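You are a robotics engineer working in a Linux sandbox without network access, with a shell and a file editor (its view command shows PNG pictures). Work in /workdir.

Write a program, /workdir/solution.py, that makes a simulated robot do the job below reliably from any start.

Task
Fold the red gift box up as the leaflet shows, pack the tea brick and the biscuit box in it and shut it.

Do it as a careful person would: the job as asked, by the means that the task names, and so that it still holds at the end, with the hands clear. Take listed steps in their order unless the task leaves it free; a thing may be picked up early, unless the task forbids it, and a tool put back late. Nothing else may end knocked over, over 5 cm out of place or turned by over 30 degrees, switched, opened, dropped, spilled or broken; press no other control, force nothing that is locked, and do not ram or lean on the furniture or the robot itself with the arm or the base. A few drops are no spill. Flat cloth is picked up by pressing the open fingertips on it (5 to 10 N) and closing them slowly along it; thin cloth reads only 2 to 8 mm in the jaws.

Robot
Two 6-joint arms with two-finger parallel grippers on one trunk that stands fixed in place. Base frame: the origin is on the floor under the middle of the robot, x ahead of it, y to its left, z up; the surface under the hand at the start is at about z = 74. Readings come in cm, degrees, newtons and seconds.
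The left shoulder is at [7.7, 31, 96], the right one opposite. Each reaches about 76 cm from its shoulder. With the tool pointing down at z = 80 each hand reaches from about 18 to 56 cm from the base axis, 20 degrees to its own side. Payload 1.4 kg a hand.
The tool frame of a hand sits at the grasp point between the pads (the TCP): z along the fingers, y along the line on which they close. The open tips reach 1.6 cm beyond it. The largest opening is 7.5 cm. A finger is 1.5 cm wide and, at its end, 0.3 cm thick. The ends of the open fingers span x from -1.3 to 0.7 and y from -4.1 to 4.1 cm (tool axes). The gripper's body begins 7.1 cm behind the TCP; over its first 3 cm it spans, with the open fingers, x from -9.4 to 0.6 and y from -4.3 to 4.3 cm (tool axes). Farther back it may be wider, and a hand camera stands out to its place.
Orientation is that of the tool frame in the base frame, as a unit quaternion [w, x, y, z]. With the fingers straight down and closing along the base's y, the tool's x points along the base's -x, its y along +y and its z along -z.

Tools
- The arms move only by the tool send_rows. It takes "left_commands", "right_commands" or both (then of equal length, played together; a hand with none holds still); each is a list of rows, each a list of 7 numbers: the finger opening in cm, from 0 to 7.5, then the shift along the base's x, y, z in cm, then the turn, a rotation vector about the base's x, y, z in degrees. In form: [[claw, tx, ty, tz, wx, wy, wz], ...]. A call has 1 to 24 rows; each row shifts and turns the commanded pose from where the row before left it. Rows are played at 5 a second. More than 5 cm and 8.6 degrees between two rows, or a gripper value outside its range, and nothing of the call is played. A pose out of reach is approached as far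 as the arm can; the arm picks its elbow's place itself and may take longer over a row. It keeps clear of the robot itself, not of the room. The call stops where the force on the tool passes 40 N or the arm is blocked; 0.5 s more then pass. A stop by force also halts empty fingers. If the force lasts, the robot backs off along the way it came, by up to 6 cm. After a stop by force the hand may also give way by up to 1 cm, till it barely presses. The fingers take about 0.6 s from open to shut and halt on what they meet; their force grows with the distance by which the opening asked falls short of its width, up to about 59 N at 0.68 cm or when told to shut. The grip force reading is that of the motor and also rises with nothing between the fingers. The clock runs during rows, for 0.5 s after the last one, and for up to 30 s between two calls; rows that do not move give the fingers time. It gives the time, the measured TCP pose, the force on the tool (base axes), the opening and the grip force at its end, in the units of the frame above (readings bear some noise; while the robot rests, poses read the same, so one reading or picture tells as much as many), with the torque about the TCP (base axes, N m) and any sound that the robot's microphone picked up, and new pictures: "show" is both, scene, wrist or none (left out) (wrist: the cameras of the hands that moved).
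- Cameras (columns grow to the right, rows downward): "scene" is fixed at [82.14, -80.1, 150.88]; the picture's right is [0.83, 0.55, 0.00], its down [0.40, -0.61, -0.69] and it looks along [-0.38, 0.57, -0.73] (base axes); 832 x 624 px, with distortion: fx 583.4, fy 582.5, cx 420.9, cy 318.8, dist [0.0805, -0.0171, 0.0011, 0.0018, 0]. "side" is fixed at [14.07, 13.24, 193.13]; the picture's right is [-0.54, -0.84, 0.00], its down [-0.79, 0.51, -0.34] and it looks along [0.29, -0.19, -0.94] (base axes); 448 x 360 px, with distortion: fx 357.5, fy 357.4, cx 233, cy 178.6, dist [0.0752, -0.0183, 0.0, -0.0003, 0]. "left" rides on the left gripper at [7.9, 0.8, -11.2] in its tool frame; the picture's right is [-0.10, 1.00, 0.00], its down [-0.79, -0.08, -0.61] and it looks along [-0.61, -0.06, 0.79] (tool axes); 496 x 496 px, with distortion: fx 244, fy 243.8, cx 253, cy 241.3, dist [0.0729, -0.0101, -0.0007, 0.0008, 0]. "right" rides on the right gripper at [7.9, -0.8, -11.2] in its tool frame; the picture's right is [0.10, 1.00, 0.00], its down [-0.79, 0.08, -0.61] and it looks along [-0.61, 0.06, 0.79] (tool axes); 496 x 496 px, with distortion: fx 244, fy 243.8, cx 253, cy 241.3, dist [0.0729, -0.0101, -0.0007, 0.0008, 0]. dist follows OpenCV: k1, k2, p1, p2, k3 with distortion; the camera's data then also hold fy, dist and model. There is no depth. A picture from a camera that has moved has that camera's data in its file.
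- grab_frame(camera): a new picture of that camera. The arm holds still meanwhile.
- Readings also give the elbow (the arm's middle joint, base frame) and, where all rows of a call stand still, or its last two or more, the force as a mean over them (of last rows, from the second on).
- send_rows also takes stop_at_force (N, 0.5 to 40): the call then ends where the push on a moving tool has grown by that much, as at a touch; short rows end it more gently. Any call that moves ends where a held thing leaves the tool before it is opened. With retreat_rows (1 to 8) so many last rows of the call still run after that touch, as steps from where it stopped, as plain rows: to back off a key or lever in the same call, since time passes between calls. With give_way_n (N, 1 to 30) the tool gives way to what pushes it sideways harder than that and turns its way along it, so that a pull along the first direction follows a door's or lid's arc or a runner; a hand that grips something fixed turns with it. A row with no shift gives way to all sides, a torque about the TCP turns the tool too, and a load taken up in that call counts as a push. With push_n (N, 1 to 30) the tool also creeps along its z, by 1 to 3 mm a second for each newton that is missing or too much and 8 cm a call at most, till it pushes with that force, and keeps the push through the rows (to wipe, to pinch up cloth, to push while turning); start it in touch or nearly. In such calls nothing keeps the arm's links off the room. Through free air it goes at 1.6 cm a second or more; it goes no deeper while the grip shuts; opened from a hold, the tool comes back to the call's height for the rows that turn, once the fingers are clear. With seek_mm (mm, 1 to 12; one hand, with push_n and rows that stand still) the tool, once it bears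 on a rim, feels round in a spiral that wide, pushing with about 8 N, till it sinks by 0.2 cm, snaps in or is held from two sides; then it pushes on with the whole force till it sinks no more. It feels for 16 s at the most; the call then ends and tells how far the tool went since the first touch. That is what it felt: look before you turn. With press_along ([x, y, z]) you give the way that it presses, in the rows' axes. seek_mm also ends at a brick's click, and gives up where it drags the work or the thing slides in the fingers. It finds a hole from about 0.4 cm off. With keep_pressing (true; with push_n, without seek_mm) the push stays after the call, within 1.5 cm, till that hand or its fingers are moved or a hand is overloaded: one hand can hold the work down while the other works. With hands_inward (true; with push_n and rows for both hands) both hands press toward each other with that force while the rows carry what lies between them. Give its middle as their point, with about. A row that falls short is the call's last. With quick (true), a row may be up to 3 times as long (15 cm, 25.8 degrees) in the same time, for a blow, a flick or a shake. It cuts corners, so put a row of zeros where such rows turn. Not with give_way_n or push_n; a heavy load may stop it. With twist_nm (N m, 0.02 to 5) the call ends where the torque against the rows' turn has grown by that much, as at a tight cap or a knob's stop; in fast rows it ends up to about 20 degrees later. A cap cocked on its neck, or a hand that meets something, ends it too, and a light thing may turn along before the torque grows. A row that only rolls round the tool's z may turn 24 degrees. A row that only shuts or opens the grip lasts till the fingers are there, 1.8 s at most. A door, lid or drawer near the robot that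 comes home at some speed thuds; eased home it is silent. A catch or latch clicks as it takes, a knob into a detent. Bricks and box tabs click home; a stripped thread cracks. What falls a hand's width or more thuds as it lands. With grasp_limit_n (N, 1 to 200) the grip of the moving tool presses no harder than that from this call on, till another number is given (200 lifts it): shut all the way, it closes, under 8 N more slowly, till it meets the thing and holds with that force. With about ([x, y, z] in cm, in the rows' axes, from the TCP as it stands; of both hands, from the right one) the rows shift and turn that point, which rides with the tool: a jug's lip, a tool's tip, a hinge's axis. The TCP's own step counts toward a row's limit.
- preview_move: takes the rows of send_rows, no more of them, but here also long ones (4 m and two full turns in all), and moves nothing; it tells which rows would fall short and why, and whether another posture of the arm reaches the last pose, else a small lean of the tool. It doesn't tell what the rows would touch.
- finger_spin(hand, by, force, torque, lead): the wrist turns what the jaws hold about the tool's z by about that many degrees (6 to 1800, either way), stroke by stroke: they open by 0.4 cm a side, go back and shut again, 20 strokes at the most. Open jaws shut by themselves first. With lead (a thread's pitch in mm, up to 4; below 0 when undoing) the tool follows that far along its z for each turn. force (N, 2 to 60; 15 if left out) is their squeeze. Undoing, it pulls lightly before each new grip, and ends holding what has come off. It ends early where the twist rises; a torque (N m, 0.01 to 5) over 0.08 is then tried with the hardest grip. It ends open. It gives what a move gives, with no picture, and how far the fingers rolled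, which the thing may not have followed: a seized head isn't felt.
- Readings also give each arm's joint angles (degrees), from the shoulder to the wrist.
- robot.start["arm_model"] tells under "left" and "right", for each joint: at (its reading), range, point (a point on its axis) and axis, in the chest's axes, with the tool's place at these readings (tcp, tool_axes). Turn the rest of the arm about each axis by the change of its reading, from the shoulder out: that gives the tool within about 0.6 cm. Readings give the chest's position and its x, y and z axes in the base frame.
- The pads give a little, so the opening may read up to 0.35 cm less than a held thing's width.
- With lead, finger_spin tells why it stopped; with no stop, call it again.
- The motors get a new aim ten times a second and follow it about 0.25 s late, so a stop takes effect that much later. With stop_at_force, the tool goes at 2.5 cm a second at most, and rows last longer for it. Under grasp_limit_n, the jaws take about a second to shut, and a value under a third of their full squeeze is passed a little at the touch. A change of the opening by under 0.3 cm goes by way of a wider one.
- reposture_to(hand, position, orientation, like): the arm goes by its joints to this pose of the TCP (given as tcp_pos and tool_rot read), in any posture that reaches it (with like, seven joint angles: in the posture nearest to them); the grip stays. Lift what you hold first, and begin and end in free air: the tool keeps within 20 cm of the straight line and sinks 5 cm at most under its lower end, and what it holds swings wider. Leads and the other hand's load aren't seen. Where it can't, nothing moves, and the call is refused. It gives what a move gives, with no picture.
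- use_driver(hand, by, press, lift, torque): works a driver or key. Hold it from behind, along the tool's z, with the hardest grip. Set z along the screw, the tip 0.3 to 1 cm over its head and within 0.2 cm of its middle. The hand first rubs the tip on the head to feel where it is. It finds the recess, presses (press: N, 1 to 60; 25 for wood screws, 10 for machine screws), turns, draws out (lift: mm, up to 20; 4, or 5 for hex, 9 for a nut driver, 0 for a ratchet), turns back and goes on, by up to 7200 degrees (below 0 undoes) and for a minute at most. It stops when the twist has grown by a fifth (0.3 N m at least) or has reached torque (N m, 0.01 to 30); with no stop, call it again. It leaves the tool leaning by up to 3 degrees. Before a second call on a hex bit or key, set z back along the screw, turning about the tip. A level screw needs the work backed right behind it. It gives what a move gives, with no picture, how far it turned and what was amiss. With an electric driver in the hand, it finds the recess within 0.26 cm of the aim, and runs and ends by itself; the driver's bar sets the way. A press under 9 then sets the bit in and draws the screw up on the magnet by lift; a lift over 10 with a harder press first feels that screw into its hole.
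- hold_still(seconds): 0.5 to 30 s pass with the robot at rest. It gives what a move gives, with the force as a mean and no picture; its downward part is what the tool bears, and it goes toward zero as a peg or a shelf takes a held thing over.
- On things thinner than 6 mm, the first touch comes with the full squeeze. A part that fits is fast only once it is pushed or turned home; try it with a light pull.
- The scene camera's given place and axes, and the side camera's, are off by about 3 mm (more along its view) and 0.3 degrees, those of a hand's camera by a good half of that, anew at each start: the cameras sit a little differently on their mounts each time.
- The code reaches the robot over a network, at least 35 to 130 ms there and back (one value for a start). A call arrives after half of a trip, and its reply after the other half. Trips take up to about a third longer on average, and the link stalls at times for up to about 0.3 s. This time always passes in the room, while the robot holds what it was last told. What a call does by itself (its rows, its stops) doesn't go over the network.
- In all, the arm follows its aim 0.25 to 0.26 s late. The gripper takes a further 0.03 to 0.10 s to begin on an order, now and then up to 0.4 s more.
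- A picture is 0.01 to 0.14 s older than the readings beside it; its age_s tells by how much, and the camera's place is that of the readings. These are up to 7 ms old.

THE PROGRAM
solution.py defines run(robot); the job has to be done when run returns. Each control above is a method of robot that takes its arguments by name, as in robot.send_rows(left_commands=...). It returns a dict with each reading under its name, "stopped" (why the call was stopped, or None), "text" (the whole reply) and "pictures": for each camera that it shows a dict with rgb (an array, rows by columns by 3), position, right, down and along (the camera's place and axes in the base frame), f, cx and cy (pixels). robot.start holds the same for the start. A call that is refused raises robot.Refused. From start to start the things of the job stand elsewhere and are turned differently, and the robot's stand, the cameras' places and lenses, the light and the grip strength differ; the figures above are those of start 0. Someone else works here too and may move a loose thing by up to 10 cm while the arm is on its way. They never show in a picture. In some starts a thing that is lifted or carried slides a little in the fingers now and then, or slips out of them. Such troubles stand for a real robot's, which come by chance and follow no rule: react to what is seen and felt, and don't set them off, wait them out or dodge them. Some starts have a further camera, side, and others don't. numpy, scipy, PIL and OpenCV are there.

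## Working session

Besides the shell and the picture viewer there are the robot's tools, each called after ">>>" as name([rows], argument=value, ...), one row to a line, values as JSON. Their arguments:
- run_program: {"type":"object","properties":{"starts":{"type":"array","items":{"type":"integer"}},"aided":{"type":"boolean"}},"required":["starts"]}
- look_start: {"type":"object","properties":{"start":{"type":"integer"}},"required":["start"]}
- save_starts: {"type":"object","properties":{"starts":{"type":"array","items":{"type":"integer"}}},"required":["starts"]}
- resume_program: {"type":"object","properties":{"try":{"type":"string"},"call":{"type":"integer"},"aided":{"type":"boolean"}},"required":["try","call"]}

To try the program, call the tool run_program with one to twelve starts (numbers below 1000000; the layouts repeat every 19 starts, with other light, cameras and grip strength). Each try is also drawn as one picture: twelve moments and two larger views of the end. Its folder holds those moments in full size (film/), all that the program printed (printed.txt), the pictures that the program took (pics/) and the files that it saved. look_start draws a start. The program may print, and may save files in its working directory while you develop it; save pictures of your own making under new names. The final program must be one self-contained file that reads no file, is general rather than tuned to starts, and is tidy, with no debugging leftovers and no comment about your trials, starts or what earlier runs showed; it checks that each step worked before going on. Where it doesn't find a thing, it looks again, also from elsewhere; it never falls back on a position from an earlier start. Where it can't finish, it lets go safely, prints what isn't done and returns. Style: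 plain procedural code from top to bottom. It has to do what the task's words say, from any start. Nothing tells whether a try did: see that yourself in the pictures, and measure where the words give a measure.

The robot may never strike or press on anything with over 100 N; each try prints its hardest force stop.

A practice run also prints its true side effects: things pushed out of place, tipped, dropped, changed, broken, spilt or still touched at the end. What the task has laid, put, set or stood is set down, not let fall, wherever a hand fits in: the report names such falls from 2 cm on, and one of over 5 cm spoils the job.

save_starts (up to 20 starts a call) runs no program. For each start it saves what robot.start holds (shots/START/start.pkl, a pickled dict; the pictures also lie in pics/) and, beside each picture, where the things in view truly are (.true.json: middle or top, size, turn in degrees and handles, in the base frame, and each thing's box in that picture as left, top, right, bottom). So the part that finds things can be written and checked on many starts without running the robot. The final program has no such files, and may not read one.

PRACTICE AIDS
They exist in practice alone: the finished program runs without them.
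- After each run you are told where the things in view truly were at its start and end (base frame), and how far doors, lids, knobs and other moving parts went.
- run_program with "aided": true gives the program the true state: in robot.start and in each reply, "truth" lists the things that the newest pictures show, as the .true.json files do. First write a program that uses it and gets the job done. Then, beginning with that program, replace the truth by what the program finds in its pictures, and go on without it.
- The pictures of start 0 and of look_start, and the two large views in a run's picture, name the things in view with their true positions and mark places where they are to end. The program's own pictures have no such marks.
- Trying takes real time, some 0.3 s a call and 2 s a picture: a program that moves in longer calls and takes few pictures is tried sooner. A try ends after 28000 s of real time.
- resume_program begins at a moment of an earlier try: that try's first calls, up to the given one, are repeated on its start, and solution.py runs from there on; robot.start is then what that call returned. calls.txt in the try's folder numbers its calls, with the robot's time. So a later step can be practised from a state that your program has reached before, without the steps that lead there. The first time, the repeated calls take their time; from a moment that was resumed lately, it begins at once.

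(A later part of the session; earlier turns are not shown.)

```bash
cd /workdir && cat tidy.py && python3 tidy.py /tmp/final.py && sed -n 1,330p /tmp/final.py
```

```text
import ast, re, sys
src = "".join(open("/workdir/dev/%s.py" % f).read() for f in "head k v est find mot steps front pack job".split())
out = []
for line in src.split("\n"):
    if re.match(r"\s+(trace|dev|note|mark|eased|item_seen|item_at)\(.*\)$", line) or re.match(r"\s+WATCH\[:\]", line) or re.match(r"\s+seen\(\w+\)$", line):
        continue
    line = re.sub(r"seen\((fit_views\(views\))\)", r"\1", line)
    line = line.replace(' and "DRY" not in globals()', "").replace(' or "DRY" in globals()', "")
    out.append(line)
text = "\n".join(out)
text = re.sub(r"\n+(# -{20,})", r"\n\n\n\1", text)
text = re.sub(r"\n{4,}", "\n\n\n", text).rstrip() + "\n"
tree = ast.parse(text)
names = [n.id for n in ast.walk(tree) if isinstance(n, ast.Name) and isinstance(n.ctx, ast.Load)]
import builtins
defined = {n.name for n in ast.walk(tree) if isinstance(n, (ast.FunctionDef, ast.ClassDef))} | {n.id for n in ast.walk(tree) if isinstance(n, ast.Name) and isinstance(n.ctx, ast.Store)}
args = {a.arg for n in ast.walk(tree) if isinstance(n, ast.arguments) for a in n.args + n.kwonlyargs + [x for x in (n.vararg, n.kwarg) if x]}
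imports = {(a.asname or a.name) for n in ast.walk(tree) if isinstance(n, (ast.Import, ast.ImportFrom)) for a in n.names}
handlers = {n.name for n in ast.walk(tree) if isinstance(n, ast.ExceptHandler)}
print("unused:", sorted((defined | imports) - set(names) - {"run", "_"}))
print("undefined:", sorted(set(names) - defined - args - imports - handlers - set(dir(builtins))))
for f in [n for n in ast.walk(tree) if isinstance(n, ast.FunctionDef)]:
    loads = {n.id for n in ast.walk(f) if isinstance(n, ast.Name) and isinstance(n.ctx, ast.Load)}
    stores = {n.id for n in ast.walk(f) if isinstance(n, ast.Name) and isinstance(n.ctx, ast.Store)} | {a.arg for a in f.args.args}
    if stores - loads - {"_"}: print("unused in", f.name, stores - loads - {"_"})
print("lines", text.count("\n"), "longest", max(map(len, text.split("\n"))))
open(sys.argv[1] if len(sys.argv) > 1 else "/workdir/solution.py", "w").write(text)
unused: []
undefined: []
lines 1905 longest 135
"""Fold the red gift box, pack the tea brick and the biscuit box in it and shut it.

The blank is found in the pictures and slid to where both arms reach all round it. Card springs back by about
half, so each crease is first bent past its final angle. The side walls are then rolled in over the ears till
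their tabs click, the goods are set on the floor of the box, and the lid goes down with its wings and tuck flap
inside. After each step the box's model is fitted to new pictures, and a step that did not work is done again.
Lengths are in cm, angles in degrees and forces in newtons.
"""
import re

import numpy as np
import cv2
from scipy.optimize import least_squares, minimize
from scipy.spatial.transform import Rotation as Rot

HANDS = ("left", "right")
SIDE = {"left": 1.0, "right": -1.0}
TABLE_Z = 74.0


# ---------------------------------------------------------------- arm kinematics
JOINT_LO = np.array([-148.0, -88.0, 17.0, -88.0, 2.0, -118.0])  # the elbow is kept short of straight
JOINT_HI = np.array([173.0, 118.0, 175.0, 88.0, 178.0, 118.0])
UPPER, FORE_X, FORE_Z, WRIST = 26.4, 24.5, 6.0, 7.4
TCP_FROM_WRIST = np.array([4.4, 0.0, 16.63])
DOWN = np.diag([-1.0, 1.0, -1.0])


def rot_x(a):
    c, s = np.cos(np.radians(a)), np.sin(np.radians(a))
    return np.array([[1, 0, 0], [0, c, -s], [0, s, c]])


def rot_y(a):
    c, s = np.cos(np.radians(a)), np.sin(np.radians(a))
    return np.array([[c, 0, s], [0, 1, 0], [-s, 0, c]])


def rot_z(a):
    c, s = np.cos(np.radians(a)), np.sin(np.radians(a))
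    return np.array([[c, -s, 0], [s, c, 0], [0, 0, 1]])


def arm_chain(hand, q):
    """Points on the six joint axes, the axes, and the tool's place and axes."""
    s = SIDE[hand]
    base = np.array([6.0, 30.0 * s, 96.0])
    r1 = rot_z(-s * q[0])
    shoulder = base + r1[:, 0] * 2.0
    r2 = r1 @ rot_y(q[1])
    elbow = shoulder + r2[:, 2] * UPPER
    r3 = r2 @ rot_y(q[2] - 90)
    pitch = elbow + r3 @ [FORE_X, 0, FORE_Z]
    r4 = r3 @ rot_y(q[3] - 90)
    wrist = pitch - r4[:, 2] * WRIST
    r5 = r4 @ rot_x(s * (q[4] - 90))
    tool = r5 @ rot_z(s * q[5]) @ DOWN
    points = np.array([base, shoulder, elbow, pitch, wrist, wrist])
    axes = np.array([[0, 0, -s], r1[:, 1], r1[:, 1], r1[:, 1], s * r4[:, 0], s * r5[:, 2]])
    return points, axes, wrist + tool @ TCP_FROM_WRIST, tool


def forward(hand, q):
    return arm_chain(hand, q)[2:]


def inverse(hand, pos, tool):
    """Elbow-up joint angles for a tool pose; the elbow straightens where it is too far."""
    s = SIDE[hand]
    w = pos - tool @ TCP_FROM_WRIST - [6.0, 30.0 * s, 96.0]
    swing = np.degrees(np.arctan2(w[1], w[0]))
    m = rot_z(-swing) @ tool @ DOWN
    lean = np.degrees(np.arctan2(m[0, 2], m[2, 2]))
    yaw = -np.degrees(np.arcsin(np.clip(m[1, 2], -1, 1)))
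    roll = np.degrees(np.arctan2(m[1, 0], m[1, 1]))
    x = np.hypot(w[0], w[1]) - 2.0 + WRIST * np.sin(np.radians(lean))
    z = w[2] + WRIST * np.cos(np.radians(lean))
    fore, d = np.hypot(FORE_X, FORE_Z), np.hypot(x, z)
    bend = np.degrees(np.arccos(np.clip((d * d - UPPER ** 2 - fore ** 2) / (2 * UPPER * fore), -1, 1)))
    lift = np.degrees(np.arctan2(x, z) - np.arctan2(fore * np.sin(np.radians(bend)), UPPER + fore * np.cos(np.radians(bend))))
    elbow = bend + np.degrees(np.arctan2(FORE_Z, FORE_X))
    return np.array([-s * swing, lift, elbow, lean + 180 - lift - elbow, 90 + s * yaw, s * roll])


def wrist_room(q):
    """Degrees left to the wrist's limit, less a margin that grows as the elbow straightens."""
    return JOINT_HI[3] - q[3] - 0.35 * max(55 - q[2], 0)


def joint_room(q):
    """Degrees left to the nearest joint limit."""
    return min(np.min(q - JOINT_LO), np.min(JOINT_HI - q), wrist_room(q))


def read_joints(reply, hand):
    return np.delete(np.array(reply[hand + "_joint angles"], float), 2)


def read_pose(reply, hand):
    w, x, y, z = reply[hand + "_tool_rot"]
    return np.array(reply[hand + "_tcp_pos"], float), Rot.from_quat([x, y, z, w]).as_matrix()


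def tool_axes(yaw, pitch=0.0, roll=0.0):
    """Fingers down, turned by yaw; pitch leans the tips toward the yaw direction, roll to its left."""
    return rot_z(yaw) @ rot_y(-pitch) @ rot_x(roll) @ DOWN


def turn_between(a, b):
    return Rot.from_matrix(b @ a.T).as_rotvec(degrees=True)


# ---------------------------------------------------------------- the blank
# Box frame: origin under the middle of the floor, x toward the lid, y to the left.
CARD = 0.3


def mirrored(half):
    return half + [(x, -y) for x, y in reversed(half)]


def blank_panels():
    """name: (parent, point on the crease, its axis, outline when flat)"""
    notch = [(-12.38, -1.12), (-11.59, -0.79), (-11.26, 0.0), (-11.59, 0.79), (-12.38, 1.12)]
    panels = {
        "floor": (None, None, None, mirrored([(-5.9, 9.83), (5.9, 9.83)])),
        "front": ("floor", (-5.9, 0), (0, 1), mirrored([(-12.38, 9.5), (-5.9, 9.5)]) + notch),
        "back": ("floor", (5.9, 0), (0, -1), mirrored([(5.9, 9.5), (12.41, 9.5)])),
        "lid": ("back", (12.41, 0), (0, -1), mirrored([(12.41, 8.7), (23.85, 8.7)])),
        "tuck": ("lid", (23.85, 0), (0, -1),
                 mirrored([(23.85, 8.25), (27.8, 8.25), (28.8, 7.98), (29.53, 7.25), (29.8, 6.25)])),
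    }
    ear = [(6.25, 9.5), (6.25, 14.55), (6.65, 14.97), (10.7, 14.97), (12.1, 12.15), (12.1, 9.5)]
    wing = [(12.55, 8.7), (13.0, 9.97), (13.8, 11.27), (15.5, 12.92), (17.75, 14.3), (21.3, 14.3), (23.3, 8.7)]
    for hand, s in SIDE.items():
        for name, parent, y, outline in (
                ("front ear", "front", 9.5, [(-x, y) for x, y in ear]),
                ("back ear", "back", 9.5, ear),
                ("outer", "floor", 9.83, [(-6.04, 9.83), (-6.04, 16.35), (6.04, 16.35), (6.04, 9.83)]),
                ("top", hand + " outer", 16.32, [(-5.6, 16.32), (-5.6, 17.01), (5.6, 17.01), (5.6, 16.32)]),
                ("inner", hand + " top", 17.01, [(-5.6, 17.01), (-5.35, 23.35), (5.35, 23.35), (5.6, 17.01)]),
                ("wing", "lid", 8.7, wing)):
            panels[hand + " " + name] = (parent, (0, s * y), (s, 0), [(x, s * y) for x, y in outline])
    return panels


PANELS = blank_panels()
NAMES = list(PANELS)


def panel_frames(place, angles):
    """For each panel the turn and shift that take its flat points to the base frame."""
    frames = {"floor": (rot_z(place[2]), np.array([place[0], place[1], TABLE_Z + CARD / 2]))}
    for name, (parent, pivot, axis, _) in PANELS.items():
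        if parent:
            a = angles.get(name, 0.0)
            turn = rot_x(a * axis[0]) if axis[0] else rot_y(a * axis[1])
            p = np.array([pivot[0], pivot[1], 0.0])
            r, t = frames[parent]
            frames[name] = (r @ turn, t + r @ (p - turn @ p))
    return frames


def outline_samples(step=0.5):
    """Points along every panel's rim on both faces: panel, point, direction, outward direction."""
    rows = []
    for i, name in enumerate(NAMES):
        poly = np.array(PANELS[name][3], float)
        ahead = np.roll(poly, -1, 0)
        sense = np.sign(np.sum(poly[:, 0] * ahead[:, 1] - poly[:, 1] * ahead[:, 0]))
        for a, b in zip(poly, ahead):
            length = np.linalg.norm(b - a)
            d = (b - a) / length
            n = max(1, int(round(length / step)))
            for k in range(n):
                for z in (-CARD / 2, CARD / 2):
                    rows.append([i, *(a + d * length * (k + 0.5) / n), z, *d, 0, sense * d[1], -sense * d[0], 0])
    rows = np.array(rows)
    return rows[:, 0].astype(int), rows[:, 1:4], rows[:, 4:7], rows[:, 7:10]


RIM_PANEL, RIM_POINT, RIM_ALONG, RIM_OUT = outline_samples()


def carried(frames, panel, points, shift=True):
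    r = np.array([frames[n][0] for n in NAMES])[panel]
    out = np.einsum("nij,nj->ni", r, points)
    return out + np.array([frames[n][1] for n in NAMES])[panel] if shift else out


# ---------------------------------------------------------------- pictures
def make_view(pic):
    """A picture without lens distortion, with its colour measures and its camera."""
    k = np.array([[pic["f"], 0, pic["cx"]], [0, pic.get("fy", pic["f"]), pic["cy"]], [0, 0, 1.0]])
    rgb = cv2.undistort(np.ascontiguousarray(pic["rgb"]), k, np.array(pic.get("dist", np.zeros(5)), float))
    c = cv2.GaussianBlur(rgb.astype(np.float32), (0, 0), 0.7) + 2.0
    r, g, b = c[..., 0], c[..., 1], c[..., 2]
    red, warm, light = (r - g) / (r + g), (g - b) / (g + b), c.max(2)
    card = (red > 0.35) & (light > 35)
    return {"k": k, "rgb": rgb, "red": red, "warm": warm, "light": light,
            "level": np.median(red[card]) - 0.16 if card.sum() > 300 else 0.29,
            "pos": np.array(pic["position"], float),
            "axes": Rot.from_matrix(np.array([pic["right"], pic["down"], pic["along"]], float).T).as_matrix()}


def to_pixels(k, pos, axes, points):
    c = (points - pos) @ axes
    z = np.maximum(c[..., 2], 1e-3)
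    return np.stack([k[0, 0] * c[..., 0] / z + k[0, 2], k[1, 1] * c[..., 1] / z + k[1, 2]], -1), c[..., 2]


def sample(image, uv):
    uv = uv.astype(np.float32)
    if uv.ndim == 2:
        return sample(image, uv[:, None])[:, 0]
    return cv2.remap(image, uv[..., 0], uv[..., 1], cv2.INTER_LINEAR, borderMode=cv2.BORDER_CONSTANT)


def clip_near(points, pos, axes, near=1.5):
    depth = (points - pos) @ axes[:, 2] - near
    if depth.min() > 0:
        return points
    out = []
    for i in range(len(points)):
        if (depth[i - 1] > 0) != (depth[i] > 0):
            out.append(points[i - 1] + (points[i] - points[i - 1]) * depth[i - 1] / (depth[i - 1] - depth[i]))
        if depth[i] > 0:
            out.append(points[i])
    return np.array(out)


def box_mask(view, pos, axes, frames):
    mask = np.zeros(view["red"].shape, np.uint8)
    for name in NAMES:
        r, t = frames[name]
        flat = np.array(PANELS[name][3], float) @ r[:, :2].T + t
        for z in (-CARD / 2, 0.0, CARD / 2):
            poly = clip_near(flat + z * r[:, 2], pos, axes)
            if len(poly) > 2:
                uv = to_pixels(view["k"], pos, axes, poly)[0]
                cv2.fillPoly(mask, [np.round(uv * 8).astype(np.int32)], 255, cv2.LINE_8, 3)
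    return mask


def silhouette(view, pos, axes, frames):
    """The rim points that lie on the box's outline in a view, their pixels and outward normals."""
    world = carried(frames, RIM_PANEL, RIM_POINT)
    uv, depth = to_pixels(view["k"], pos, axes, world)
    d = to_pixels(view["k"], pos, axes, world + 0.1 * carried(frames, RIM_PANEL, RIM_ALONG, False))[0] - uv
    normal = np.stack([d[:, 1], -d[:, 0]], 1) / (np.linalg.norm(d, axis=1, keepdims=True) + 1e-9)
    inward = to_pixels(view["k"], pos, axes, world - 0.5 * carried(frames, RIM_PANEL, RIM_OUT, False))[0] - uv
    normal *= np.where(np.sum(normal * inward, 1) > 0, -1.0, 1.0)[:, None]
    twin = np.arange(len(uv)) ^ 1
    h, w = view["red"].shape
    keep = (depth > 3) & (np.sum((uv - uv[twin]) * normal, 1) > 0)
    keep &= (uv[:, 0] > 4) & (uv[:, 0] < w - 5) & (uv[:, 1] > 4) & (uv[:, 1] < h - 5)
    index = np.nonzero(keep)[0]
    if len(index):
        mask = box_mask(view, pos, axes, frames)
        free = (sample(mask, uv[index] + 2.2 * normal[index]) < 64) & (sample(mask, uv[index] + 5 * normal[index]) < 64)
        index = index[free]
    return index, uv[index], normal[index]


def find_edges(view, uv, normal, reach):
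    """How far along each normal red card gives way to table; nan where it does not."""
    t = np.arange(-reach - 3, reach + 4, dtype=np.float32)
    line = uv[:, None] + normal[:, None] * t[None, :, None]
    red, warm, light = (sample(view[key], line) for key in ("red", "warm", "light"))
    inside, outside = red[:, :-7], red[:, 7:]
    level = view["level"]
    ok = (red[:, 3:-4] >= level) & (red[:, 4:-3] < level) & (inside > level + 0.03) & (outside < level - 0.03)
    ok &= (warm[:, 7:] > view["wood"][1] - 0.065) & (light[:, 7:] > min(45.0, 0.5 * view["wood"][2]))
    a, b = red[:, 3:-4], red[:, 4:-3]
    where = t[3:-4] + (a - level) / np.maximum(a - b, 1e-6)
    cost = np.where(ok, np.abs(where), np.inf)
    best = np.argmin(cost, 1)
    rows = np.arange(len(uv))
    return np.where(np.isfinite(cost[rows, best]), where[rows, best], np.nan)


# ---------------------------------------------------------------- what is known, and how well
# One state vector holds the errors of both arms (joint offsets, mount of the arm, mount of its
# camera), those of the fixed cameras, the box's place and the angle of every crease.
ARM_AT = {"left": 0, "right": 18}
CAMERA_AT = {"scene": 36, "side": 42}
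PLACE_AT = 48
ANGLE_AT = {name: 50 + i for i, name in enumerate(NAMES) if i}
STATE_SIZE = 50 + len(NAMES)
RAD = np.pi / 180
S = {}


def descends(name, root):
    return name == root or (PANELS[name][0] is not None and descends(PANELS[name][0], root))


RIDES_ON = np.array([[descends(name, root) for root in NAMES[1:]] for name in NAMES], float)


def begin(robot):
    arm = [0.7, 0.7, 0.7, 2.8, 2.8, 2.8, 1.2, 0.9, 0.5, 0.3, 0.4, 0.3, 0.17, 0.12, 0.17, 0.2, 0.25, 0.15]
    fixed = [0.4, 0.4, 0.4, 0.3, 0.3, 0.3]
    S.clear()
    S.update(robot=robot, reply=robot.start, load=None, shut=False, clicks=0, tries=0, spot={}, adrift=set(), x=np.zeros(STATE_SIZE),
             cov=np.diag(np.array(arm * 2 + fixed * 2 + [2.0, 2.0, 3.0] + [0.05] * (len(NAMES) - 1)) ** 2),
             aim={h: read_pose(robot.start, h) for h in HANDS},
             want={h: read_joints(robot.start, h) for h in HANDS},
             drag={h: np.zeros(6) for h in HANDS},
             push={h: np.zeros(3) for h in HANDS},
             gap={h: 7.5 for h in HANDS})


def place():
    return S["x"][PLACE_AT:PLACE_AT + 3]


def angles(x=None):
    x = S["x"] if x is None else x
    return {name: x[i] for name, i in ANGLE_AT.items()}


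def expect(index, value, spread):
    """Forget what was known of one figure of the state and put a guess in its place."""
    S["x"][index] = value
    S["cov"][index, :] = S["cov"][:, index] = 0.0
    S["cov"][index, index] = spread ** 2


def loosen_place(cm, degrees):
```

```bash
cd /workdir && sed -n 330,625p /tmp/final.py
```

```text
def loosen_place(cm, degrees):
    for i, spread in enumerate((cm, cm, degrees)):
        S["cov"][PLACE_AT + i, PLACE_AT + i] += spread ** 2


def turned(rotvec):
    return Rot.from_rotvec(np.asarray(rotvec) * RAD).as_matrix()


def joint_slack(hand, q, x):
    """True joint angles less the read ones: offsets, and sag and play under the arm's weight."""
    points, axes, _, tool = arm_chain(hand, q)
    masses = ((1, (points[1] + points[2]) / 2, 1.3), (2, (points[2] + points[3]) / 2, 1.0),
              (3, (points[3] + points[4]) / 2, 0.45), (5, points[4] + tool @ [0.6, 0, 4.8], 1.1))
    load = np.zeros(6)
    for last, centre, kg in masses:
        arm = centre - points[:last + 1]
        load[:last + 1] += (arm[:, 0] * axes[:last + 1, 1] - arm[:, 1] * axes[:last + 1, 0]) * kg * 0.0981
    slack = np.array([0, 0.05, 0, 0.3, 0.3, 0.3]) * load + np.array([0, 0, 0, 0.13, 0.13, 0.13]) * np.tanh(load / 0.1)
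    slack[0] = -0.15 * S["drag"][hand][0]
    return x[ARM_AT[hand]:ARM_AT[hand] + 6] + slack


def arm_mount(hand, x):
    i = ARM_AT[hand]
    r = turned(x[i + 9:i + 12] + [0, -0.7, 0])
    foot = np.array([6.0, 30.0 * SIDE[hand], 96.0])
    return r, foot - r @ foot + x[i + 6:i + 9]


def true_chain(hand, q, x):
    points, axes, pos, tool = arm_chain(hand, q + joint_slack(hand, q, x))
    r, t = arm_mount(hand, x)
    return points @ r.T + t, axes @ r.T, r @ pos + t, r @ tool


def joints_for(hand, pos, tool):
    """The joint readings at which the tool truly has this pose."""
    r, t = arm_mount(hand, S["x"])
    q = inverse(hand, r.T @ (pos - t), r.T @ tool)
    return q - joint_slack(hand, q, S["x"])


def hand_pose(hand):
    """Where the tool truly is now."""
    return true_chain(hand, inverse(hand, *read_pose(S["reply"], hand)), S["x"])[2:]


def screws(points, axes):
    """Twists (per degree) of turns about axes through points, one to a column."""
    return np.vstack([np.cross(points, axes).T, np.asarray(axes).T]) * RAD


def shifts(axes):
    return np.vstack([np.asarray(axes).T, np.zeros((3, len(axes)))])


def view_pose(view, x, wobble):
    """A camera's true place and axes, and how they move with the state and with its own wobble."""
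    name = view["name"]
    moves = np.zeros((6, STATE_SIZE))
    if name in HANDS:
        i = ARM_AT[name]
        points, axes, tcp, tool = true_chain(name, view["q"], x)
        pos = tcp + tool @ (view["mount pos"] + x[i + 12:i + 15])
        frame = tool @ turned(x[i + 15:i + 18]) @ view["mount axes"]
        moves[:, i:i + 18] = np.hstack([screws(points, axes), shifts(np.eye(3)), screws([points[0]] * 3, np.eye(3)),
                                        shifts(tool.T), screws([pos] * 3, tool.T)])
    else:
        i = CAMERA_AT[name]
        pos, frame = view["pos"] + x[i:i + 3], turned(x[i + 3:i + 6]) @ view["axes"]
        moves[:, i:i + 6] = np.hstack([shifts(np.eye(3)), screws([pos] * 3, np.eye(3))])
    own = np.hstack([shifts(np.eye(3)), screws([pos] * 3, np.eye(3))])
    return pos + wobble[:3], turned(wobble[3:]) @ frame, moves, own


def views_of(reply):
    views = []
    for name, pic in reply["pictures"].items():
        view = make_view(pic)
        view.update(name=name, shown=0, found=0)
        view["wobble"] = np.array([0.06] * 3 + [0.13] * 3) if name in HANDS else np.full(6, 0.01)
        if name in HANDS:
            pos, tool = read_pose(reply, name)
            view.update({"q": inverse(name, pos, tool), "mount pos": tool.T @ (view["pos"] - pos),
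                         "mount axes": tool.T @ view["axes"]})
        view["wood"] = wood_colour(view)
        views.append(view)
    return views


def edge_terms(view, x, wobble, cov, least, most):
    """Offsets between the box's outline and the picture's edges, and their derivatives."""
    pos, axes, moves, own = view_pose(view, x, wobble)
    frames = panel_frames(x[PLACE_AT:PLACE_AT + 3], angles(x))
    index, uv, normal = silhouette(view, pos, axes, frames)
    if len(index) < 4:
        return None
    panel = RIM_PANEL[index]
    world = carried(frames, panel, RIM_POINT[index])
    c = (world - pos) @ axes
    g = np.stack([normal[:, 0], normal[:, 1], -np.sum(normal * c[:, :2], 1) / c[:, 2]], 1)
    g = (g * view["k"][0, 0] / c[:, 2:]) @ axes.T
    wrench = np.hstack([g, np.cross(world, g)])
    jac = -wrench @ moves
    jac[:, PLACE_AT:PLACE_AT + 3] = wrench @ np.hstack([shifts(np.eye(3)[:2]), screws([frames["floor"][1]], [[0, 0, 1]])])
    pivots = [frames[n][0] @ [*PANELS[n][1], 0] + frames[n][1] for n in NAMES[1:]]
    creases = [frames[n][0] @ [*PANELS[n][2], 0] for n in NAMES[1:]]
    jac[:, PLACE_AT + 3:] = (wrench @ screws(pivots, creases)) * RIDES_ON[panel]
    doubt = np.sqrt(np.sum((jac @ cov) * jac, 1))
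    reach = np.clip(3 * doubt + 2, least, most)
    offset = find_edges(view, uv, normal, int(np.ceil(reach.max())))
    ok = np.abs(np.nan_to_num(offset, nan=1e3)) <= reach
    shown = np.all([np.abs(sample(evidence(view, "box"), uv + side * normal)) > 0.5 for side in (-4, 4)], 0)
    view["shown"], view["found"] = shown.sum(), np.sum(shown & ok & (np.abs(offset) < 1.5))
    return offset[ok], jac[ok], -wrench[ok] @ own, reach[ok]


def fit_views(views, steps=(60, 45, 30, 20, 12, 8, 5, 3, 3)):
    """Bring the state into line with the outline of the box in these views. Returns the share of it found."""
    n = STATE_SIZE
    size = n + 6 * len(views)
    prior = np.zeros((size, size))
    prior[:n, :n] = np.linalg.inv(S["cov"])
    prior[n:, n:] = np.diag(np.concatenate([v["wobble"] for v in views]) ** -2.0)
    start = np.r_[S["x"], np.zeros(size - n)]
    x = start.copy()
    for most in steps:
        info, pull = prior.copy(), prior @ (start - x)
        for k, view in enumerate(views):
            own = slice(n + 6 * k, n + 6 * k + 6)
            terms = edge_terms(view, x[:n], x[own], S["cov"], 3, most)
            if terms:
                offset, jac, jac_own, reach = terms
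                full = np.zeros((len(offset), size))
                full[:, :n], full[:, own] = jac, jac_own
                scale = np.maximum(reach / 4, 0.7)
                weight = 0.15 / (scale ** 2 + offset ** 2)
                info += full.T @ (full * weight[:, None])
                pull += full.T @ (weight * offset)
        x += np.linalg.solve(info, pull)
    S["x"], S["cov"] = x[:n], np.linalg.inv(info)[:n, :n]
    return sum(view["found"] for view in views) / max(sum(view["shown"] for view in views), 1)


# ---------------------------------------------------------------- finding things on the table
ITEMS = {"tea brick": np.array([9.0, 5.2, 2.0]), "biscuit box": np.array([10.5, 4.8, 1.9])}
HANDLER = {"tea brick": "left", "biscuit box": "right"}
CELL = 0.5
MAP_X, MAP_Y = np.meshgrid(np.arange(10, 90, CELL), np.arange(-62, 62, CELL), indexing="ij")
CORNERS = np.array([[x, y, z] for x in (-0.5, 0.5) for y in (-0.5, 0.5) for z in (-0.5, 0.5)])


def camera_of(view):
    return view["k"], *view_pose(view, S["x"], np.zeros(6))[:2]


def from_above(view, image, height):
    """An image laid out on the map of the table; zero where the camera does not look."""
    uv, depth = to_pixels(*camera_of(view), np.stack([MAP_X, MAP_Y, np.full_like(MAP_X, TABLE_Z + height)], -1))
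    return sample(image, np.clip(uv, -50, 5000)) * (depth > 3)


def wood_colour(view):
    table = (MAP_X > 27) & (MAP_X < 75) & (np.abs(MAP_Y) < 52)
    colours = np.stack([from_above(view, view[key], 0)[table] for key in ("red", "warm", "light")], 1)
    colours = colours[(colours[:, 0] < min(view["level"] - 0.04, 0.33)) & (colours[:, 2] > 40)]
    if len(colours) < 60:
        return np.array([0.13, 0.2, 100])
    return np.median(colours[colours[:, 1] > np.percentile(colours[:, 1], 80) - 0.07], 0)


def evidence(view, name):
    """For each pixel: 1 where it has the thing's colour, -1 where it has not, 0 where the robot may hide it."""
    if name in view:
        return view[name]
    red, warm = view["red"] - view["wood"][0], view["warm"] - view["wood"][1]
    pale, green = -(red + warm) / 0.12, 0.6 * warm - red
    if name == "tea brick":
        value = (pale - 0.5) / 0.25 - 9 * (np.abs(red - warm) > 0.07)
    elif name == "biscuit box":
        value = (green - 0.105) / 0.04
    else:
        value = (view["red"] - view["level"]) / 0.05
    hidden = (pale > (0.9 if name == "box" else 1.6)) | (view["light"] < np.where(pale > 0.25, 0.5 * view["wood"][2], 14))
    hidden &= (green < 0.105) & (view["red"] < view["level"])
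    view[name] = (np.clip(value, -1, 1) * ~hidden).astype(np.float32)
    return view[name]


def best_match(views, name, height, outlines, yaws, region):
    """The place where flat outlines agree best with the views, and the share of them that is seen there."""
    maps = np.array([from_above(view, evidence(view, name), height) for view in views])
    weights = np.array([0.6 if view["name"] in HANDS else 1.0 for view in views])[:, None, None]
    merged = np.sum(maps * weights, 0) / np.maximum(np.sum(np.abs(maps) * weights, 0), 0.6)
    half = int(max(np.abs(outline).max() for outline in outlines) * 1.2 / CELL) + 6
    best = (-np.inf, None)
    for yaw in yaws:
        inside = np.zeros((2 * half + 1, 2 * half + 1), np.uint8)
        for outline in outlines:
            cells = np.asarray(outline) @ rot_z(yaw)[:2, :2].T / CELL + half
            cv2.fillPoly(inside, [np.round(cells[:, ::-1] * 8).astype(np.int32)], 1, cv2.LINE_8, 3)
        ring = cv2.dilate(inside, np.ones((11, 11), np.uint8)) - cv2.dilate(inside, np.ones((3, 3), np.uint8))
        kernel = (inside / inside.sum() - ring / ring.sum()) / 2
        score = cv2.filter2D(merged.astype(np.float32), -1, kernel.astype(np.float32), borderType=cv2.BORDER_CONSTANT) * region
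        at = np.unravel_index(np.argmax(score), score.shape)
        if score[at] > best[0]:
            best = (score[at], np.array([MAP_X[at], MAP_Y[at], yaw]))
    return best


def find_blank(views):
    return best_match(views, "box", CARD, [PANELS[name][3] for name in NAMES], np.arange(-88, 89, 4), MAP_X < 65)


def find_item(views, name):
    size, near = ITEMS[name], np.hypot(MAP_X - 6, MAP_Y - 30 * SIDE[HANDLER[name]]) < 76
    return best_match(views, name, 0.7 * size[2], [CORNERS[[0, 2, 6, 4], :2] * size[:2]], np.arange(-90, 90, 10), near)


def outline_score(camera, image, corners, band):
    """How well a brick with these corners fills its outline in a picture, and nothing outside it."""
    uv, depth = to_pixels(*camera, corners)
    hull = cv2.convexHull(uv.astype(np.float32))[:, 0]
    sides = np.roll(hull, -1, 0) - hull
    lengths = np.linalg.norm(sides, axis=1) + 1e-6
    outward = np.c_[sides[:, 1], -sides[:, 0]] / lengths[:, None]
    outward *= np.sign(np.sum(outward * (hull - hull.mean(0))))
    reach = np.array([-1, -0.6, -0.2, 0.2, 0.6, 1]) * max(band * camera[0][0, 0] / depth.mean(), 2.0)
    points = hull[:, None, None] + sides[:, None, None] * np.linspace(0.04, 0.96, 16)[:, None, None]
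    points = points + outward[:, None, None] * reach[:, None]
    values = sample(image, np.clip(points, -50, 5000).reshape(-1, 6, 2)).reshape(len(hull), -1, 6)
    return float(lengths @ np.mean(values * -np.sign(reach), (1, 2)) / lengths.sum())


def fit_item(views, name, pose_of, units):
    """Adjust the figures of which pose_of makes an item's middle and axes. Returns them and their score."""
    pictures = [(camera_of(view), evidence(view, name)) for view in views]

    def misfit(figures, band):
        middle, axes = pose_of(figures * units)
        corners = middle + (CORNERS * ITEMS[name]) @ axes.T
        return 0.002 * figures @ figures - np.mean([outline_score(*picture, corners, band) for picture in pictures])

    figures = np.zeros(len(units))
    for band in (1.8, 0.8, 0.35):
        simplex = figures + np.vstack([np.zeros(len(units)), np.eye(len(units))]) * band / 2
        result = minimize(misfit, figures, (band,), "Nelder-Mead", options={"initial_simplex": simplex, "xatol": 0.02, "fatol": 0.002})
        figures = result.x
    return figures * units, -result.fun


def refine_item(views, name, spot):
    def lying(change):
        return np.r_[spot[:2] + change[:2], TABLE_Z + ITEMS[name][2] / 2], rot_z(spot[2] + change[2])

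    change, score = fit_item(views, name, lying, np.array([1.0, 1.0, 10.0]))
    return score, spot + change


def cover(views, changes):
    """The red that the box would cover with these figures of the state changed, less the rest that it would cover."""
    x = S["x"].copy()
    x[list(changes)] = list(changes.values())
    frames, total = panel_frames(x[PLACE_AT:PLACE_AT + 3], angles(x)), 0.0
    for view in views:
        k, pos, axes = camera_of(view)
        pixel = np.linalg.norm(frames["floor"][1] - pos) / k[0, 0]
        total += cv2.mean(evidence(view, "box") * box_mask(view, pos, axes, frames))[0] / 255 * view["red"].size * pixel ** 2
    return total


# ---------------------------------------------------------------- moving
STICK = np.array([0.24, 0.8, 0.6, 0.45, 0.5, 0.42])  # degrees by which friction holds each joint back
STIFF = np.array([70.0, 70.0, 80.0, 14.0, 14.0, 8.0])  # N m per radian of each joint's servo
TIP = np.array([0.0, 0.0, 1.75])  # end of the shut fingers in the tool frame
NO_FORCE = np.zeros(3)


class Trouble(Exception):
    pass


def to_base(point):
    """A point of the box frame (z from the table up) in the base frame."""
    return rot_z(place()[2]) @ np.asarray(point, float) + [place()[0], place()[1], TABLE_Z]


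def to_box(point):
    return rot_z(place()[2]).T @ (point - [place()[0], place()[1], TABLE_Z])


def way(point, lean, gap=0.0, finger=0, force=NO_FORCE, at=(0, 0, 0)):
    """A waypoint in the box frame: the fingertips (or that of one finger) on a point, pushing with a force."""
    turn = rot_z(place()[2])
    tool = turn @ (lean if np.ndim(lean) == 2 else tool_axes(*lean))
```

```bash
cd /workdir && cat dev/front.py dev/pack.py
```

```text
# ---------------------------------------------------------------- looking round
LOOKOUTS = (((38, 32, 100), -30, 20), ((34, 40, 98), 5, 10), ((30, 38, 101), -15, 25), ((38, 34, 99), 35, 5))


def lookout(hand, number=0):
    (x, y, z), yaw, pitch = LOOKOUTS[number]
    return np.array([x, y * SIDE[hand], z], float), tool_axes(yaw * SIDE[hand], pitch), 0.0, NO_FORCE


def look_round(find, enough, what):
    """Look over the table from one place after another, till the thing is found."""
    views = []
    for number in range(len(LOOKOUTS)):
        views += views_of(swing(1, "both", **both(lambda h: lookout(h, number))))
        score, spot = find(views)
        dev("round " + what, score * 100, *spot)
        if score > enough - 0.04 * number:
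            return spot, views
    raise Trouble("the %s is not to be seen" % what)


def locate_blank():
    spot, views = look_round(find_blank, 0.6, "blank")
    for i, spread in enumerate((2.0, 2.0, 4.0)):
        expect(PLACE_AT + i, spot[i], spread)
    fit_views([view for view in views if view["name"] not in HANDS])
    seen(fit_views(views))


def blank_in_place(reply):
    """Fit the blank to new pictures. If it is not where it was, keep nothing of them."""
    views, kept = views_of(reply), (S["x"].copy(), S["cov"].copy())
    seen(fit_views(views))
    dev("shares", *(100 * view["found"] / max(view["shown"], 1) for view in views))
    if any(view["shown"] > 40 and view["found"] < 0.4 * view["shown"] for view in views):
        S["x"], S["cov"] = kept
        return False
    return True


def calibrate(hand):
    """Show the blank to a hand's camera in several postures, which tells how far the arm is from its readings."""
    s = SIDE[hand]
    for shift, (yaw, pitch, roll) in (((-4, 10, 20), (-40, 5, 0)), ((-8, 4, 12), (0, 10, -15)),
                                      ((0, 5, 10), (-100, 10, 15)), ((-4, 10, 20), (-50, 20, 10))):
        middle = np.r_[np.clip(place()[:2], (37, -6), (41, 6)), TABLE_Z]
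        pose = middle + np.multiply(shift, (1, s, 1)), tool_axes(yaw * s, pitch, roll * s), 0.0
        if not blank_in_place(swing(1, "both", **{hand: pose})):
            locate_blank()
    swing(**{hand: lookout(hand)})


# ---------------------------------------------------------------- the goods
PARKING = {"tea brick": np.array([46.0, 47.5, 0.0]), "biscuit box": np.array([45.0, -43.0, 0.0])}
PACK_PITCH = 30


def at_item(spot, z, pitch, gap):
    tool = tool_axes(spot[2], pitch)
    return np.array([*spot[:2], TABLE_Z + z]) - tool @ TIP, tool, gap, NO_FORCE


def trunk_room(pos, tool):
    """How far the gripper's body and its camera stay from the beam that carries the arms."""
    points = pos + np.array([[-9.4, -5, -7], [-9.4, 5, -7], [9.5, 0, -11], [0, -6.4, -7], [0, 6.4, -7]]) @ tool.T
    return np.min(np.maximum(points[:, 0] - 16, points[:, 2] - 84))


def best_grip(hand, spot):
    """Where the fingertips go and how they lean: square across the item's middle if the arm allows."""
    options = []
    for yaw in (spot[2] % 180, spot[2] % 180 - 180):
        for skew in (0, -12, 12, -24, 24):
            for pitch in (PACK_PITCH, 20, 40, 10):
                for short in (0.0, 1.5):
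                    grip = np.r_[spot[:2] - short * rot_z(yaw)[:2, 0], yaw + skew]
                    low, high = (at_item(grip, z, pitch, 0)[:2] for z in (0.9, 7))
                    room = min(joint_room(joints_for(hand, *low)), joint_room(joints_for(hand, *high)))
                    cost = abs(skew) / 3 + abs(pitch - PACK_PITCH) / 5 + 2 * short + abs(yaw) / 60
                    options.append((min(room, 12) - cost - 100 * (min(room, trunk_room(*low)) < 3), grip, pitch))
    score, grip, pitch = max(options, key=lambda option: option[0])
    if score < -50:
        raise Trouble("an item lies out of reach")
    return grip, pitch


def near_box(spot):
    """Whether a spot lies in or beside the box, once its walls stand."""
    return angles()["left outer"] > 45 and abs(to_box(np.r_[spot[:2], TABLE_Z])[1]) < 18


def spot_under(hand):
    pos, tool = hand_pose(hand)
    return np.r_[(pos + tool @ TIP)[:2], np.degrees(np.arctan2(-tool[0, 1], tool[1, 1]))]


def locate_item(name):
    return look_round(lambda views: find_item(views, name), 0.66, name)[0]


def hover_over(name):
    """Bring the open fingers over an item, and correct its place by the hand's camera."""
    hand = HANDLER[name]
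    for _ in range(5):
        last = S["spot"].pop(name) if name in S["spot"] else locate_item(name)
        grip, pitch = best_grip(hand, last)
        views = views_of(swing(1, "wrist", **{hand: at_item(grip, 9 if near_box(grip) else 7, pitch, 7.5)}))
        score, spot = refine_item(views, name, last)
        item_seen(name, score, spot)
        if score > 0.5:
            if np.linalg.norm(spot[:2] - last[:2]) < 2.5 and abs(spot[2] - last[2]) < 20:
                return best_grip(hand, spot)
            S["spot"][name] = spot
    raise Trouble("the %s cannot be made out" % name)


def holding(name):
    return abs(S["reply"][HANDLER[name] + "_finger_gap"] - ITEMS[name][1] + 0.1) < 0.5


def pick_up(name):
    hand = HANDLER[name]
    grip, pitch = hover_over(name)
    move(8, **{hand: [at_item(grip, z, pitch, 7.5) for z in (5, 2.6)]})
    move(3, 1, **{hand: at_item(grip, 0.9, pitch, 7.5)})
    trace(hand)
    move(8, 3, **{hand: at_item(grip, 0.9, pitch, 0.0)})
    S["load"] = name
    move(8, **{hand: at_item(grip, 2.4, pitch, 0.0)})
    trace(hand)
    if not holding(name):
        raise Trouble("the fingers missed the %s" % name)
    return grip, pitch


def set_aside(name, grip, pitch):
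    """Set the held item down at the side, clear of the folding."""
    hand, spot = HANDLER[name], PARKING[name]
    move(12, **{hand: [at_item(grip + f * (spot - grip), 2.4, pitch, 0.0) for f in (0.25, 0.5, 0.75, 1)]})
    move(4, 1, **{hand: at_item(spot, 0.8, pitch, 0.0)})
    if not holding(name):
        raise Trouble("the %s slipped" % name)
    S["load"], S["spot"][name] = None, spot.copy()
    move(8, 2, **{hand: at_item(spot, 0.8, pitch, 7.5)})
    move(12, **{hand: raised(hand, 7)})


def park(name):
    set_aside(name, *pick_up(name))
    swing(**{HANDLER[name]: lookout(HANDLER[name])})


def handle(step, name):
    """Do something with an item; if it is missed or lost, let go, look for it and begin again."""
    hand = HANDLER[name]
    for _ in range(4):
        try:
            return step(name)
        except Trouble as trouble:
            print("%s: %s" % (name, trouble))
            if S["load"]:
                S["load"], S["spot"][name] = None, spot_under(hand)
            move(8, 2, **{hand: raised(hand, 0, 7.5)})
            move(10, **{hand: raised_to(hand, 10)})
            regain_aim(HANDS)
    raise Trouble("the %s cannot be handled" % name)


# ---------------------------------------------------------------- sliding the blank to the work place
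ENDS = ((8.3, 14.97), (-8.3, 14.97), (0.0, 23.35))  # opposite edges: back ears, front ears, side flaps


def route():
    """Places on the way: first back from the leaflet's corner of the table, then across, then forward."""
    start = place().copy()
    outline = np.array([to_base((x, y, 0)) for name in NAMES for x, y in PANELS[name][3]])
    room = min(to_base((8.3, y, 0))[0] for y in (-16.2, 16.2)) - 27.5
    back = start - [np.clip(min(outline[outline[:, 1] < 2, 0].max(initial=0) - 56, room), 0, 3.5), 0, 0]
    if np.linalg.norm((start - WORK_PLACE) / (1, 1, 3)) < 4:
        corners = [start, WORK_PLACE]
    else:
        corners = [start, back, np.r_[min(back[0], WORK_PLACE[0]), WORK_PLACE[1:]], WORK_PLACE]
    return [a + f * (b - a) for a, b in zip(corners, corners[1:]) if np.any(a != b)
            for f in stops(0, 1, 2.5 / np.linalg.norm((b - a) / (1, 1, 3)))]


def reach_along(places, ends):
    """Through how many of these places both hands can keep hold of these ends."""
    start, count = place().copy(), 0
    for where in [start] + places:
        set_place(where)
        if not all(reachable(h, pose, 5) and pose[0][0] > 27 for h, pose in over_ends(*ends).items()):
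            break
        count += 1
    set_place(start)
    return count


def rise(hand):
    """How much of its hold on the table a fingertip loses for each newton that it pushes inward in vain."""
    give = give_of(hand)
    return -SIDE[hand] * give[2, 1] / give[2, 2]


def clamp_ends(x, reach):
    """The fingertip that lifts more easily stands still, and the other pushes the blank up against it."""
    land_at_ends(x, reach)
    firm = max(HANDS, key=rise)
    set_place(np.r_[to_base((0, edge_tip(firm)[1] - SIDE[firm] * reach, 0))[:2], place()[2]])
    move(2.5, **{firm: edge_way(firm, x, reach, 0, 0, (2, -5)), other(firm): edge_way(other(firm), x, reach, 0, 0, (5, -4))})
    move(3, 1, **both(lambda h: edge_way(h, x, reach, 0, 0, (6, -5))))
    dev("clamp " + firm, edge_tip("left")[1] - edge_tip("right")[1] - 2 * reach, edge_tip("left")[2], edge_tip("right")[2], *map(rise, HANDS))


def slide_blank(places, x, reach):
    """Squeeze the blank end to end and slide it over the table, as long as it stays between the fingertips."""
    def squeezing(hand):
        return edge_way(hand, x, reach, 0, 0, (6, -4.5 - 3 * max(rise(hand) - 0.6, 0)), drag=drags[hand])

    def still_held():
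        return edge_tip("left")[1] - edge_tip("right")[1] > 2 * reach - 1.7

    clamp_ends(x, reach)
    held_at, drags = both(lambda h: edge_tip(h)[0]), {}
    while places and still_held():
        paths = both(lambda h: [])
        for where in places[:2]:
            before = both(lambda h: to_base((x, SIDE[h] * reach, 0)))
            set_place(where)
            for h in HANDS:
                step = to_box(before[h]) - (x, SIDE[h] * reach, 0)
                drags[h] = -2.5 * step / max(np.linalg.norm(step), 0.2)
                paths[h].append(squeezing(h))
        move(5, **paths)
        dev("span", edge_tip("left")[1] - edge_tip("right")[1] - 2 * reach, edge_tip("left")[2], edge_tip("right")[2])
        places = places[2:]
    for _ in range(2):
        lag = both(lambda h: held_at[h] - edge_tip(h)[0])
        dev("lag", *lag.values())
        if still_held() and at_work_place(0.1, 0.1) and max(map(abs, lag.values())) > 0.4:
            for h in HANDS:
                drags[h][0] += np.clip(0.8 * lag[h] * np.linalg.inv(give_of(h))[0, 0], -4, 4)
            move(3, 1, **both(squeezing))
    leave_ends(x, reach)


def at_work_place(cm, degrees):
    return np.linalg.norm(place()[:2] - WORK_PLACE[:2]) < cm and abs(place()[2] - WORK_PLACE[2]) < degrees


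def bring_blank():
    for attempt in range(8):
        if at_work_place(0.6 + 0.12 * attempt, 1.5 + 0.3 * attempt):
            return
        ends = max(ENDS, key=lambda pair: reach_along(route(), pair))
        count = reach_along(route(), ends)
        dev("ends", *ends, count, len(route()))
        if count < 2:
            raise Trouble("the blank lies out of reach")
        loosen_place(0.1, 0.3)
        try:
            if blank_in_place(swing(1, "both", **over_ends(*ends))):
                slide_blank(route()[:count - 1 if count <= len(route()) else None], *ends)
                if blank_in_place(S["reply"]):
                    continue
        except Trouble as trouble:
            print("blank: %s" % trouble)
            lift_off()
            regain_aim(HANDS)
        locate_blank()
    raise Trouble("the blank could not be brought to the work place")


# ---------------------------------------------------------------- packing
PACKED = {"tea brick": 3.0, "biscuit box": -3.4}  # side by side across the box, end on to the back wall
OVER_WALLS = 12.5  # an item that has swung down in the fingers still clears the walls


def lie_in_hand(name, views):
    """How far the held item's middle lies ahead of the fingertips and above them."""
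    pos, tool = hand_pose(HANDLER[name])
    level = tool @ tool_axes(0, PACK_PITCH).T

    def held(figures):
        return pos + tool @ TIP + level @ (figures[:3] + (0, 0, 0.15)), level @ rot_y(figures[3])

    figures, score = fit_item(views, name, held, np.array([1.0, 0.1, 0.07, 0.6]))
    any_lie = fit_item(views, name, held, np.array([1.0, 0.1, 0.4, 15.0]))[1]
    dev("in hand", *figures, score * 100, any_lie * 100)
    if any_lie > score + 0.2:
        raise Trouble("the %s has slid in the fingers" % name)
    return figures[:3] if score > 0.4 else np.array([0.4, 0, 0])


def lower_into_box(name):
    """Lower the held item between the walls, move it up to the back wall and set it on the floor."""
    hand, middle = HANDLER[name], np.array([0.4, PACKED[name]])

    def over(z, gap=0.0, force=0.0):
        return way((*middle, z), (0, PACK_PITCH, 0), gap, force=(0, 0, -force))

    move(10, 1, "wrist", **{hand: over(OVER_WALLS)})
    if not holding(name):
        raise Trouble("the %s slipped" % name)
    loosen_place(0.3, 1.0)
    look()
    offset = lie_in_hand(name, views_of(S["reply"]))
    middle[0] -= offset[0]
    for _ in range(3):
        move(6, 1, **{hand: over(8.6)})
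        middle -= 0.7 * (tip_now(hand) - tip_aimed(hand))[:2] * (1, 0)
        move(4, **{hand: over(5.0 - offset[2])})
        trace(hand)
        if tip_now(hand)[2] < 6.0 - offset[2]:
            break
        middle[0] += 0.5
    else:
        raise Trouble("the %s does not pass between the walls" % name)
    move(6, **{hand: over(2.3 - offset[2])})
    middle[0] = 1.3 - offset[0] - (tip_now(hand) - tip_aimed(hand))[0]
    move(3, **{hand: over(2.1 - offset[2])})
    move(2, 1, **{hand: over(1.2 - offset[2], force=2)})
    trace(hand)
    if not holding(name) or tip_now(hand)[2] > 2.0 - offset[2]:
        raise Trouble("the %s did not reach the floor of the box" % name)
    S["load"] = None
    move(6, 1, **{hand: over(1.2 - offset[2], ITEMS[name][1] + 0.9)})
    move(10, **{hand: over(9.5, ITEMS[name][1] + 0.9)})


def see_packed(name):
    """Look down into the box and make sure that the item lies there."""
    hand = HANDLER[name]
    for x, z, pitch in ((-4, 12, 10), (-3, 10, 5)):
        view, = views_of(move(12, 1, "wrist", **{hand: way((x, PACKED[name], z), (0, pitch, 0), 7.5)}))
        rim = np.array([to_base((*corner, 6.6)) for corner in CORNERS[[0, 2, 6, 4], :2] * (11.2, 17.8)])
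        uv = np.round(np.clip(to_pixels(*camera_of(view), rim)[0], -2000, 2000)).astype(np.int32)
        view[name] = evidence(view, name) * cv2.fillConvexPoly(np.zeros_like(view["red"]), uv, 1.0)
        spot = np.r_[to_base((0.9, PACKED[name], 0))[:2], place()[2]]
        score = refine_item([view], name, spot)[0]
        item_seen(name, score, spot)
        if score > 0.25:
            return
    S["spot"][name] = spot
    raise Trouble("the %s is not to be seen in the box" % name)


def see_box(hand):
    go_aside(hand)
    loosen_place(0.7, 2.0)
    look()


def pack(name):
    """Carry an item over the side wall into the box. If it does not go in, take it back."""
    hand, s = HANDLER[name], SIDE[HANDLER[name]]
    way_in = [way((x, y * s, z), (0, PACK_PITCH, 0)) for x, y, z in ((0, 25, 2.6), (-3.5, 20, OVER_WALLS), (-3.5, 8, OVER_WALLS))]
    grip, pitch = pick_up(name)
    if pitch != PACK_PITCH and not near_box(grip):
        set_aside(name, grip, pitch)
        grip, pitch = pick_up(name)
    try:
        move(12, **{hand: at_item(grip, OVER_WALLS, pitch, 0.0) if near_box(grip) else way_in})
        lower_into_box(name)
    except Trouble:
        if S["load"] and holding(name):
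            move(8, **{hand: [raised_to(hand, OVER_WALLS)] + way_in[::-1]})
            set_aside(name, spot_under(hand), PACK_PITCH)
            see_box(hand)
        raise
    see_packed(name)
    see_box(hand)
    item_at(name)
```

```bash
cd /workdir && awk 'length>122 {print FILENAME":"FNR": "length": "$0}' dev/{head,k,v,est,find,mot,steps,front,pack,job}.py | grep -v " dev("
```

```text
dev/k.py:71: 126:     lift = np.degrees(np.arctan2(x, z) - np.arctan2(fore * np.sin(np.radians(bend)), UPPER + fore * np.cos(np.radians(bend))))
dev/est.py:25: 133:     S.update(robot=robot, reply=robot.start, load=None, shut=False, clicks=0, tries=0, spot={}, adrift=set(), x=np.zeros(STATE_SIZE),
dev/find.py:61: 127:         score = cv2.filter2D(merged.astype(np.float32), -1, kernel.astype(np.float32), borderType=cv2.BORDER_CONSTANT) * region
dev/find.py:104: 135:         result = minimize(misfit, figures, (band,), "Nelder-Mead", options={"initial_simplex": simplex, "xatol": 0.02, "fatol": 0.002})
dev/find.py:125: 125:         total += cv2.mean(evidence(view, "box") * box_mask(view, pos, axes, frames))[0] / 255 * view["red"].size * pixel ** 2
dev/mot.py:48: 124:     best = least_squares(misses, np.clip(q, JOINT_LO + 2.1, JOINT_HI - 2.1), bounds=(JOINT_LO + 2, JOINT_HI - 2), xtol=1e-4)
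dev/mot.py:83: 124:         if any(float(cm) > 1 or float(turn) > 4 for cm, turn in re.findall(r"by ([\d.]+) cm and ([\d.]+) deg", reply[key])):
dev/mot.py:150: 124:         count = max(max(np.linalg.norm(b[0] - a[0]) * 5 / speed, np.linalg.norm(turn_between(a[1], b[1])) / min(6.0, speed),
dev/mot.py:158: 132:                 tracks[hand].append((joints_near(hand, tip - tool @ TIP, tool), a[2] + (b[2] - a[2]) * f, a[3] + (b[3] - a[3]) * f))
dev/steps.py:32: 124:     return c + r @ (waypoint[0] - c), r @ waypoint[1], waypoint[2] if gap is None else gap, frame @ np.asarray(force, float)
dev/steps.py:318: 124:     """Get under a side flap, stand it up and start its fold. A push low on the inner wall breaks the lower crease first."""
dev/steps.py:323: 125:     move(10, **{hand: [on_flap(hand, a, 20, 35, force=1.0, r=np.interp(a, (50, 90), (4.6, 2.3))) for a in stops(4, 90, 15)]})
dev/steps.py:325: 123:     move(4, 1, **{hand: [on_flap(hand, 90, fold, 30, gap, force, 2.3) for fold, force in ((30, 4), (42, 6.5), (55, 6.5))]})
dev/steps.py:346: 129:         return turned_about(grip, (5.9, 0, 0.15), rot_y(start - angle), force=rot_y(-angle - 37) @ [-0.5 * angle / 10, 0, force])
dev/front.py:212: 125:     move(2.5, **{firm: edge_way(firm, x, reach, 0, 0, (2, -5)), other(firm): edge_way(other(firm), x, reach, 0, 0, (5, -4))})
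dev/pack.py:86: 130:     way_in = [way((x, y * s, z), (0, PACK_PITCH, 0)) for x, y, z in ((0, 25, 2.6), (-3.5, 20, OVER_WALLS), (-3.5, 8, OVER_WALLS))]
```

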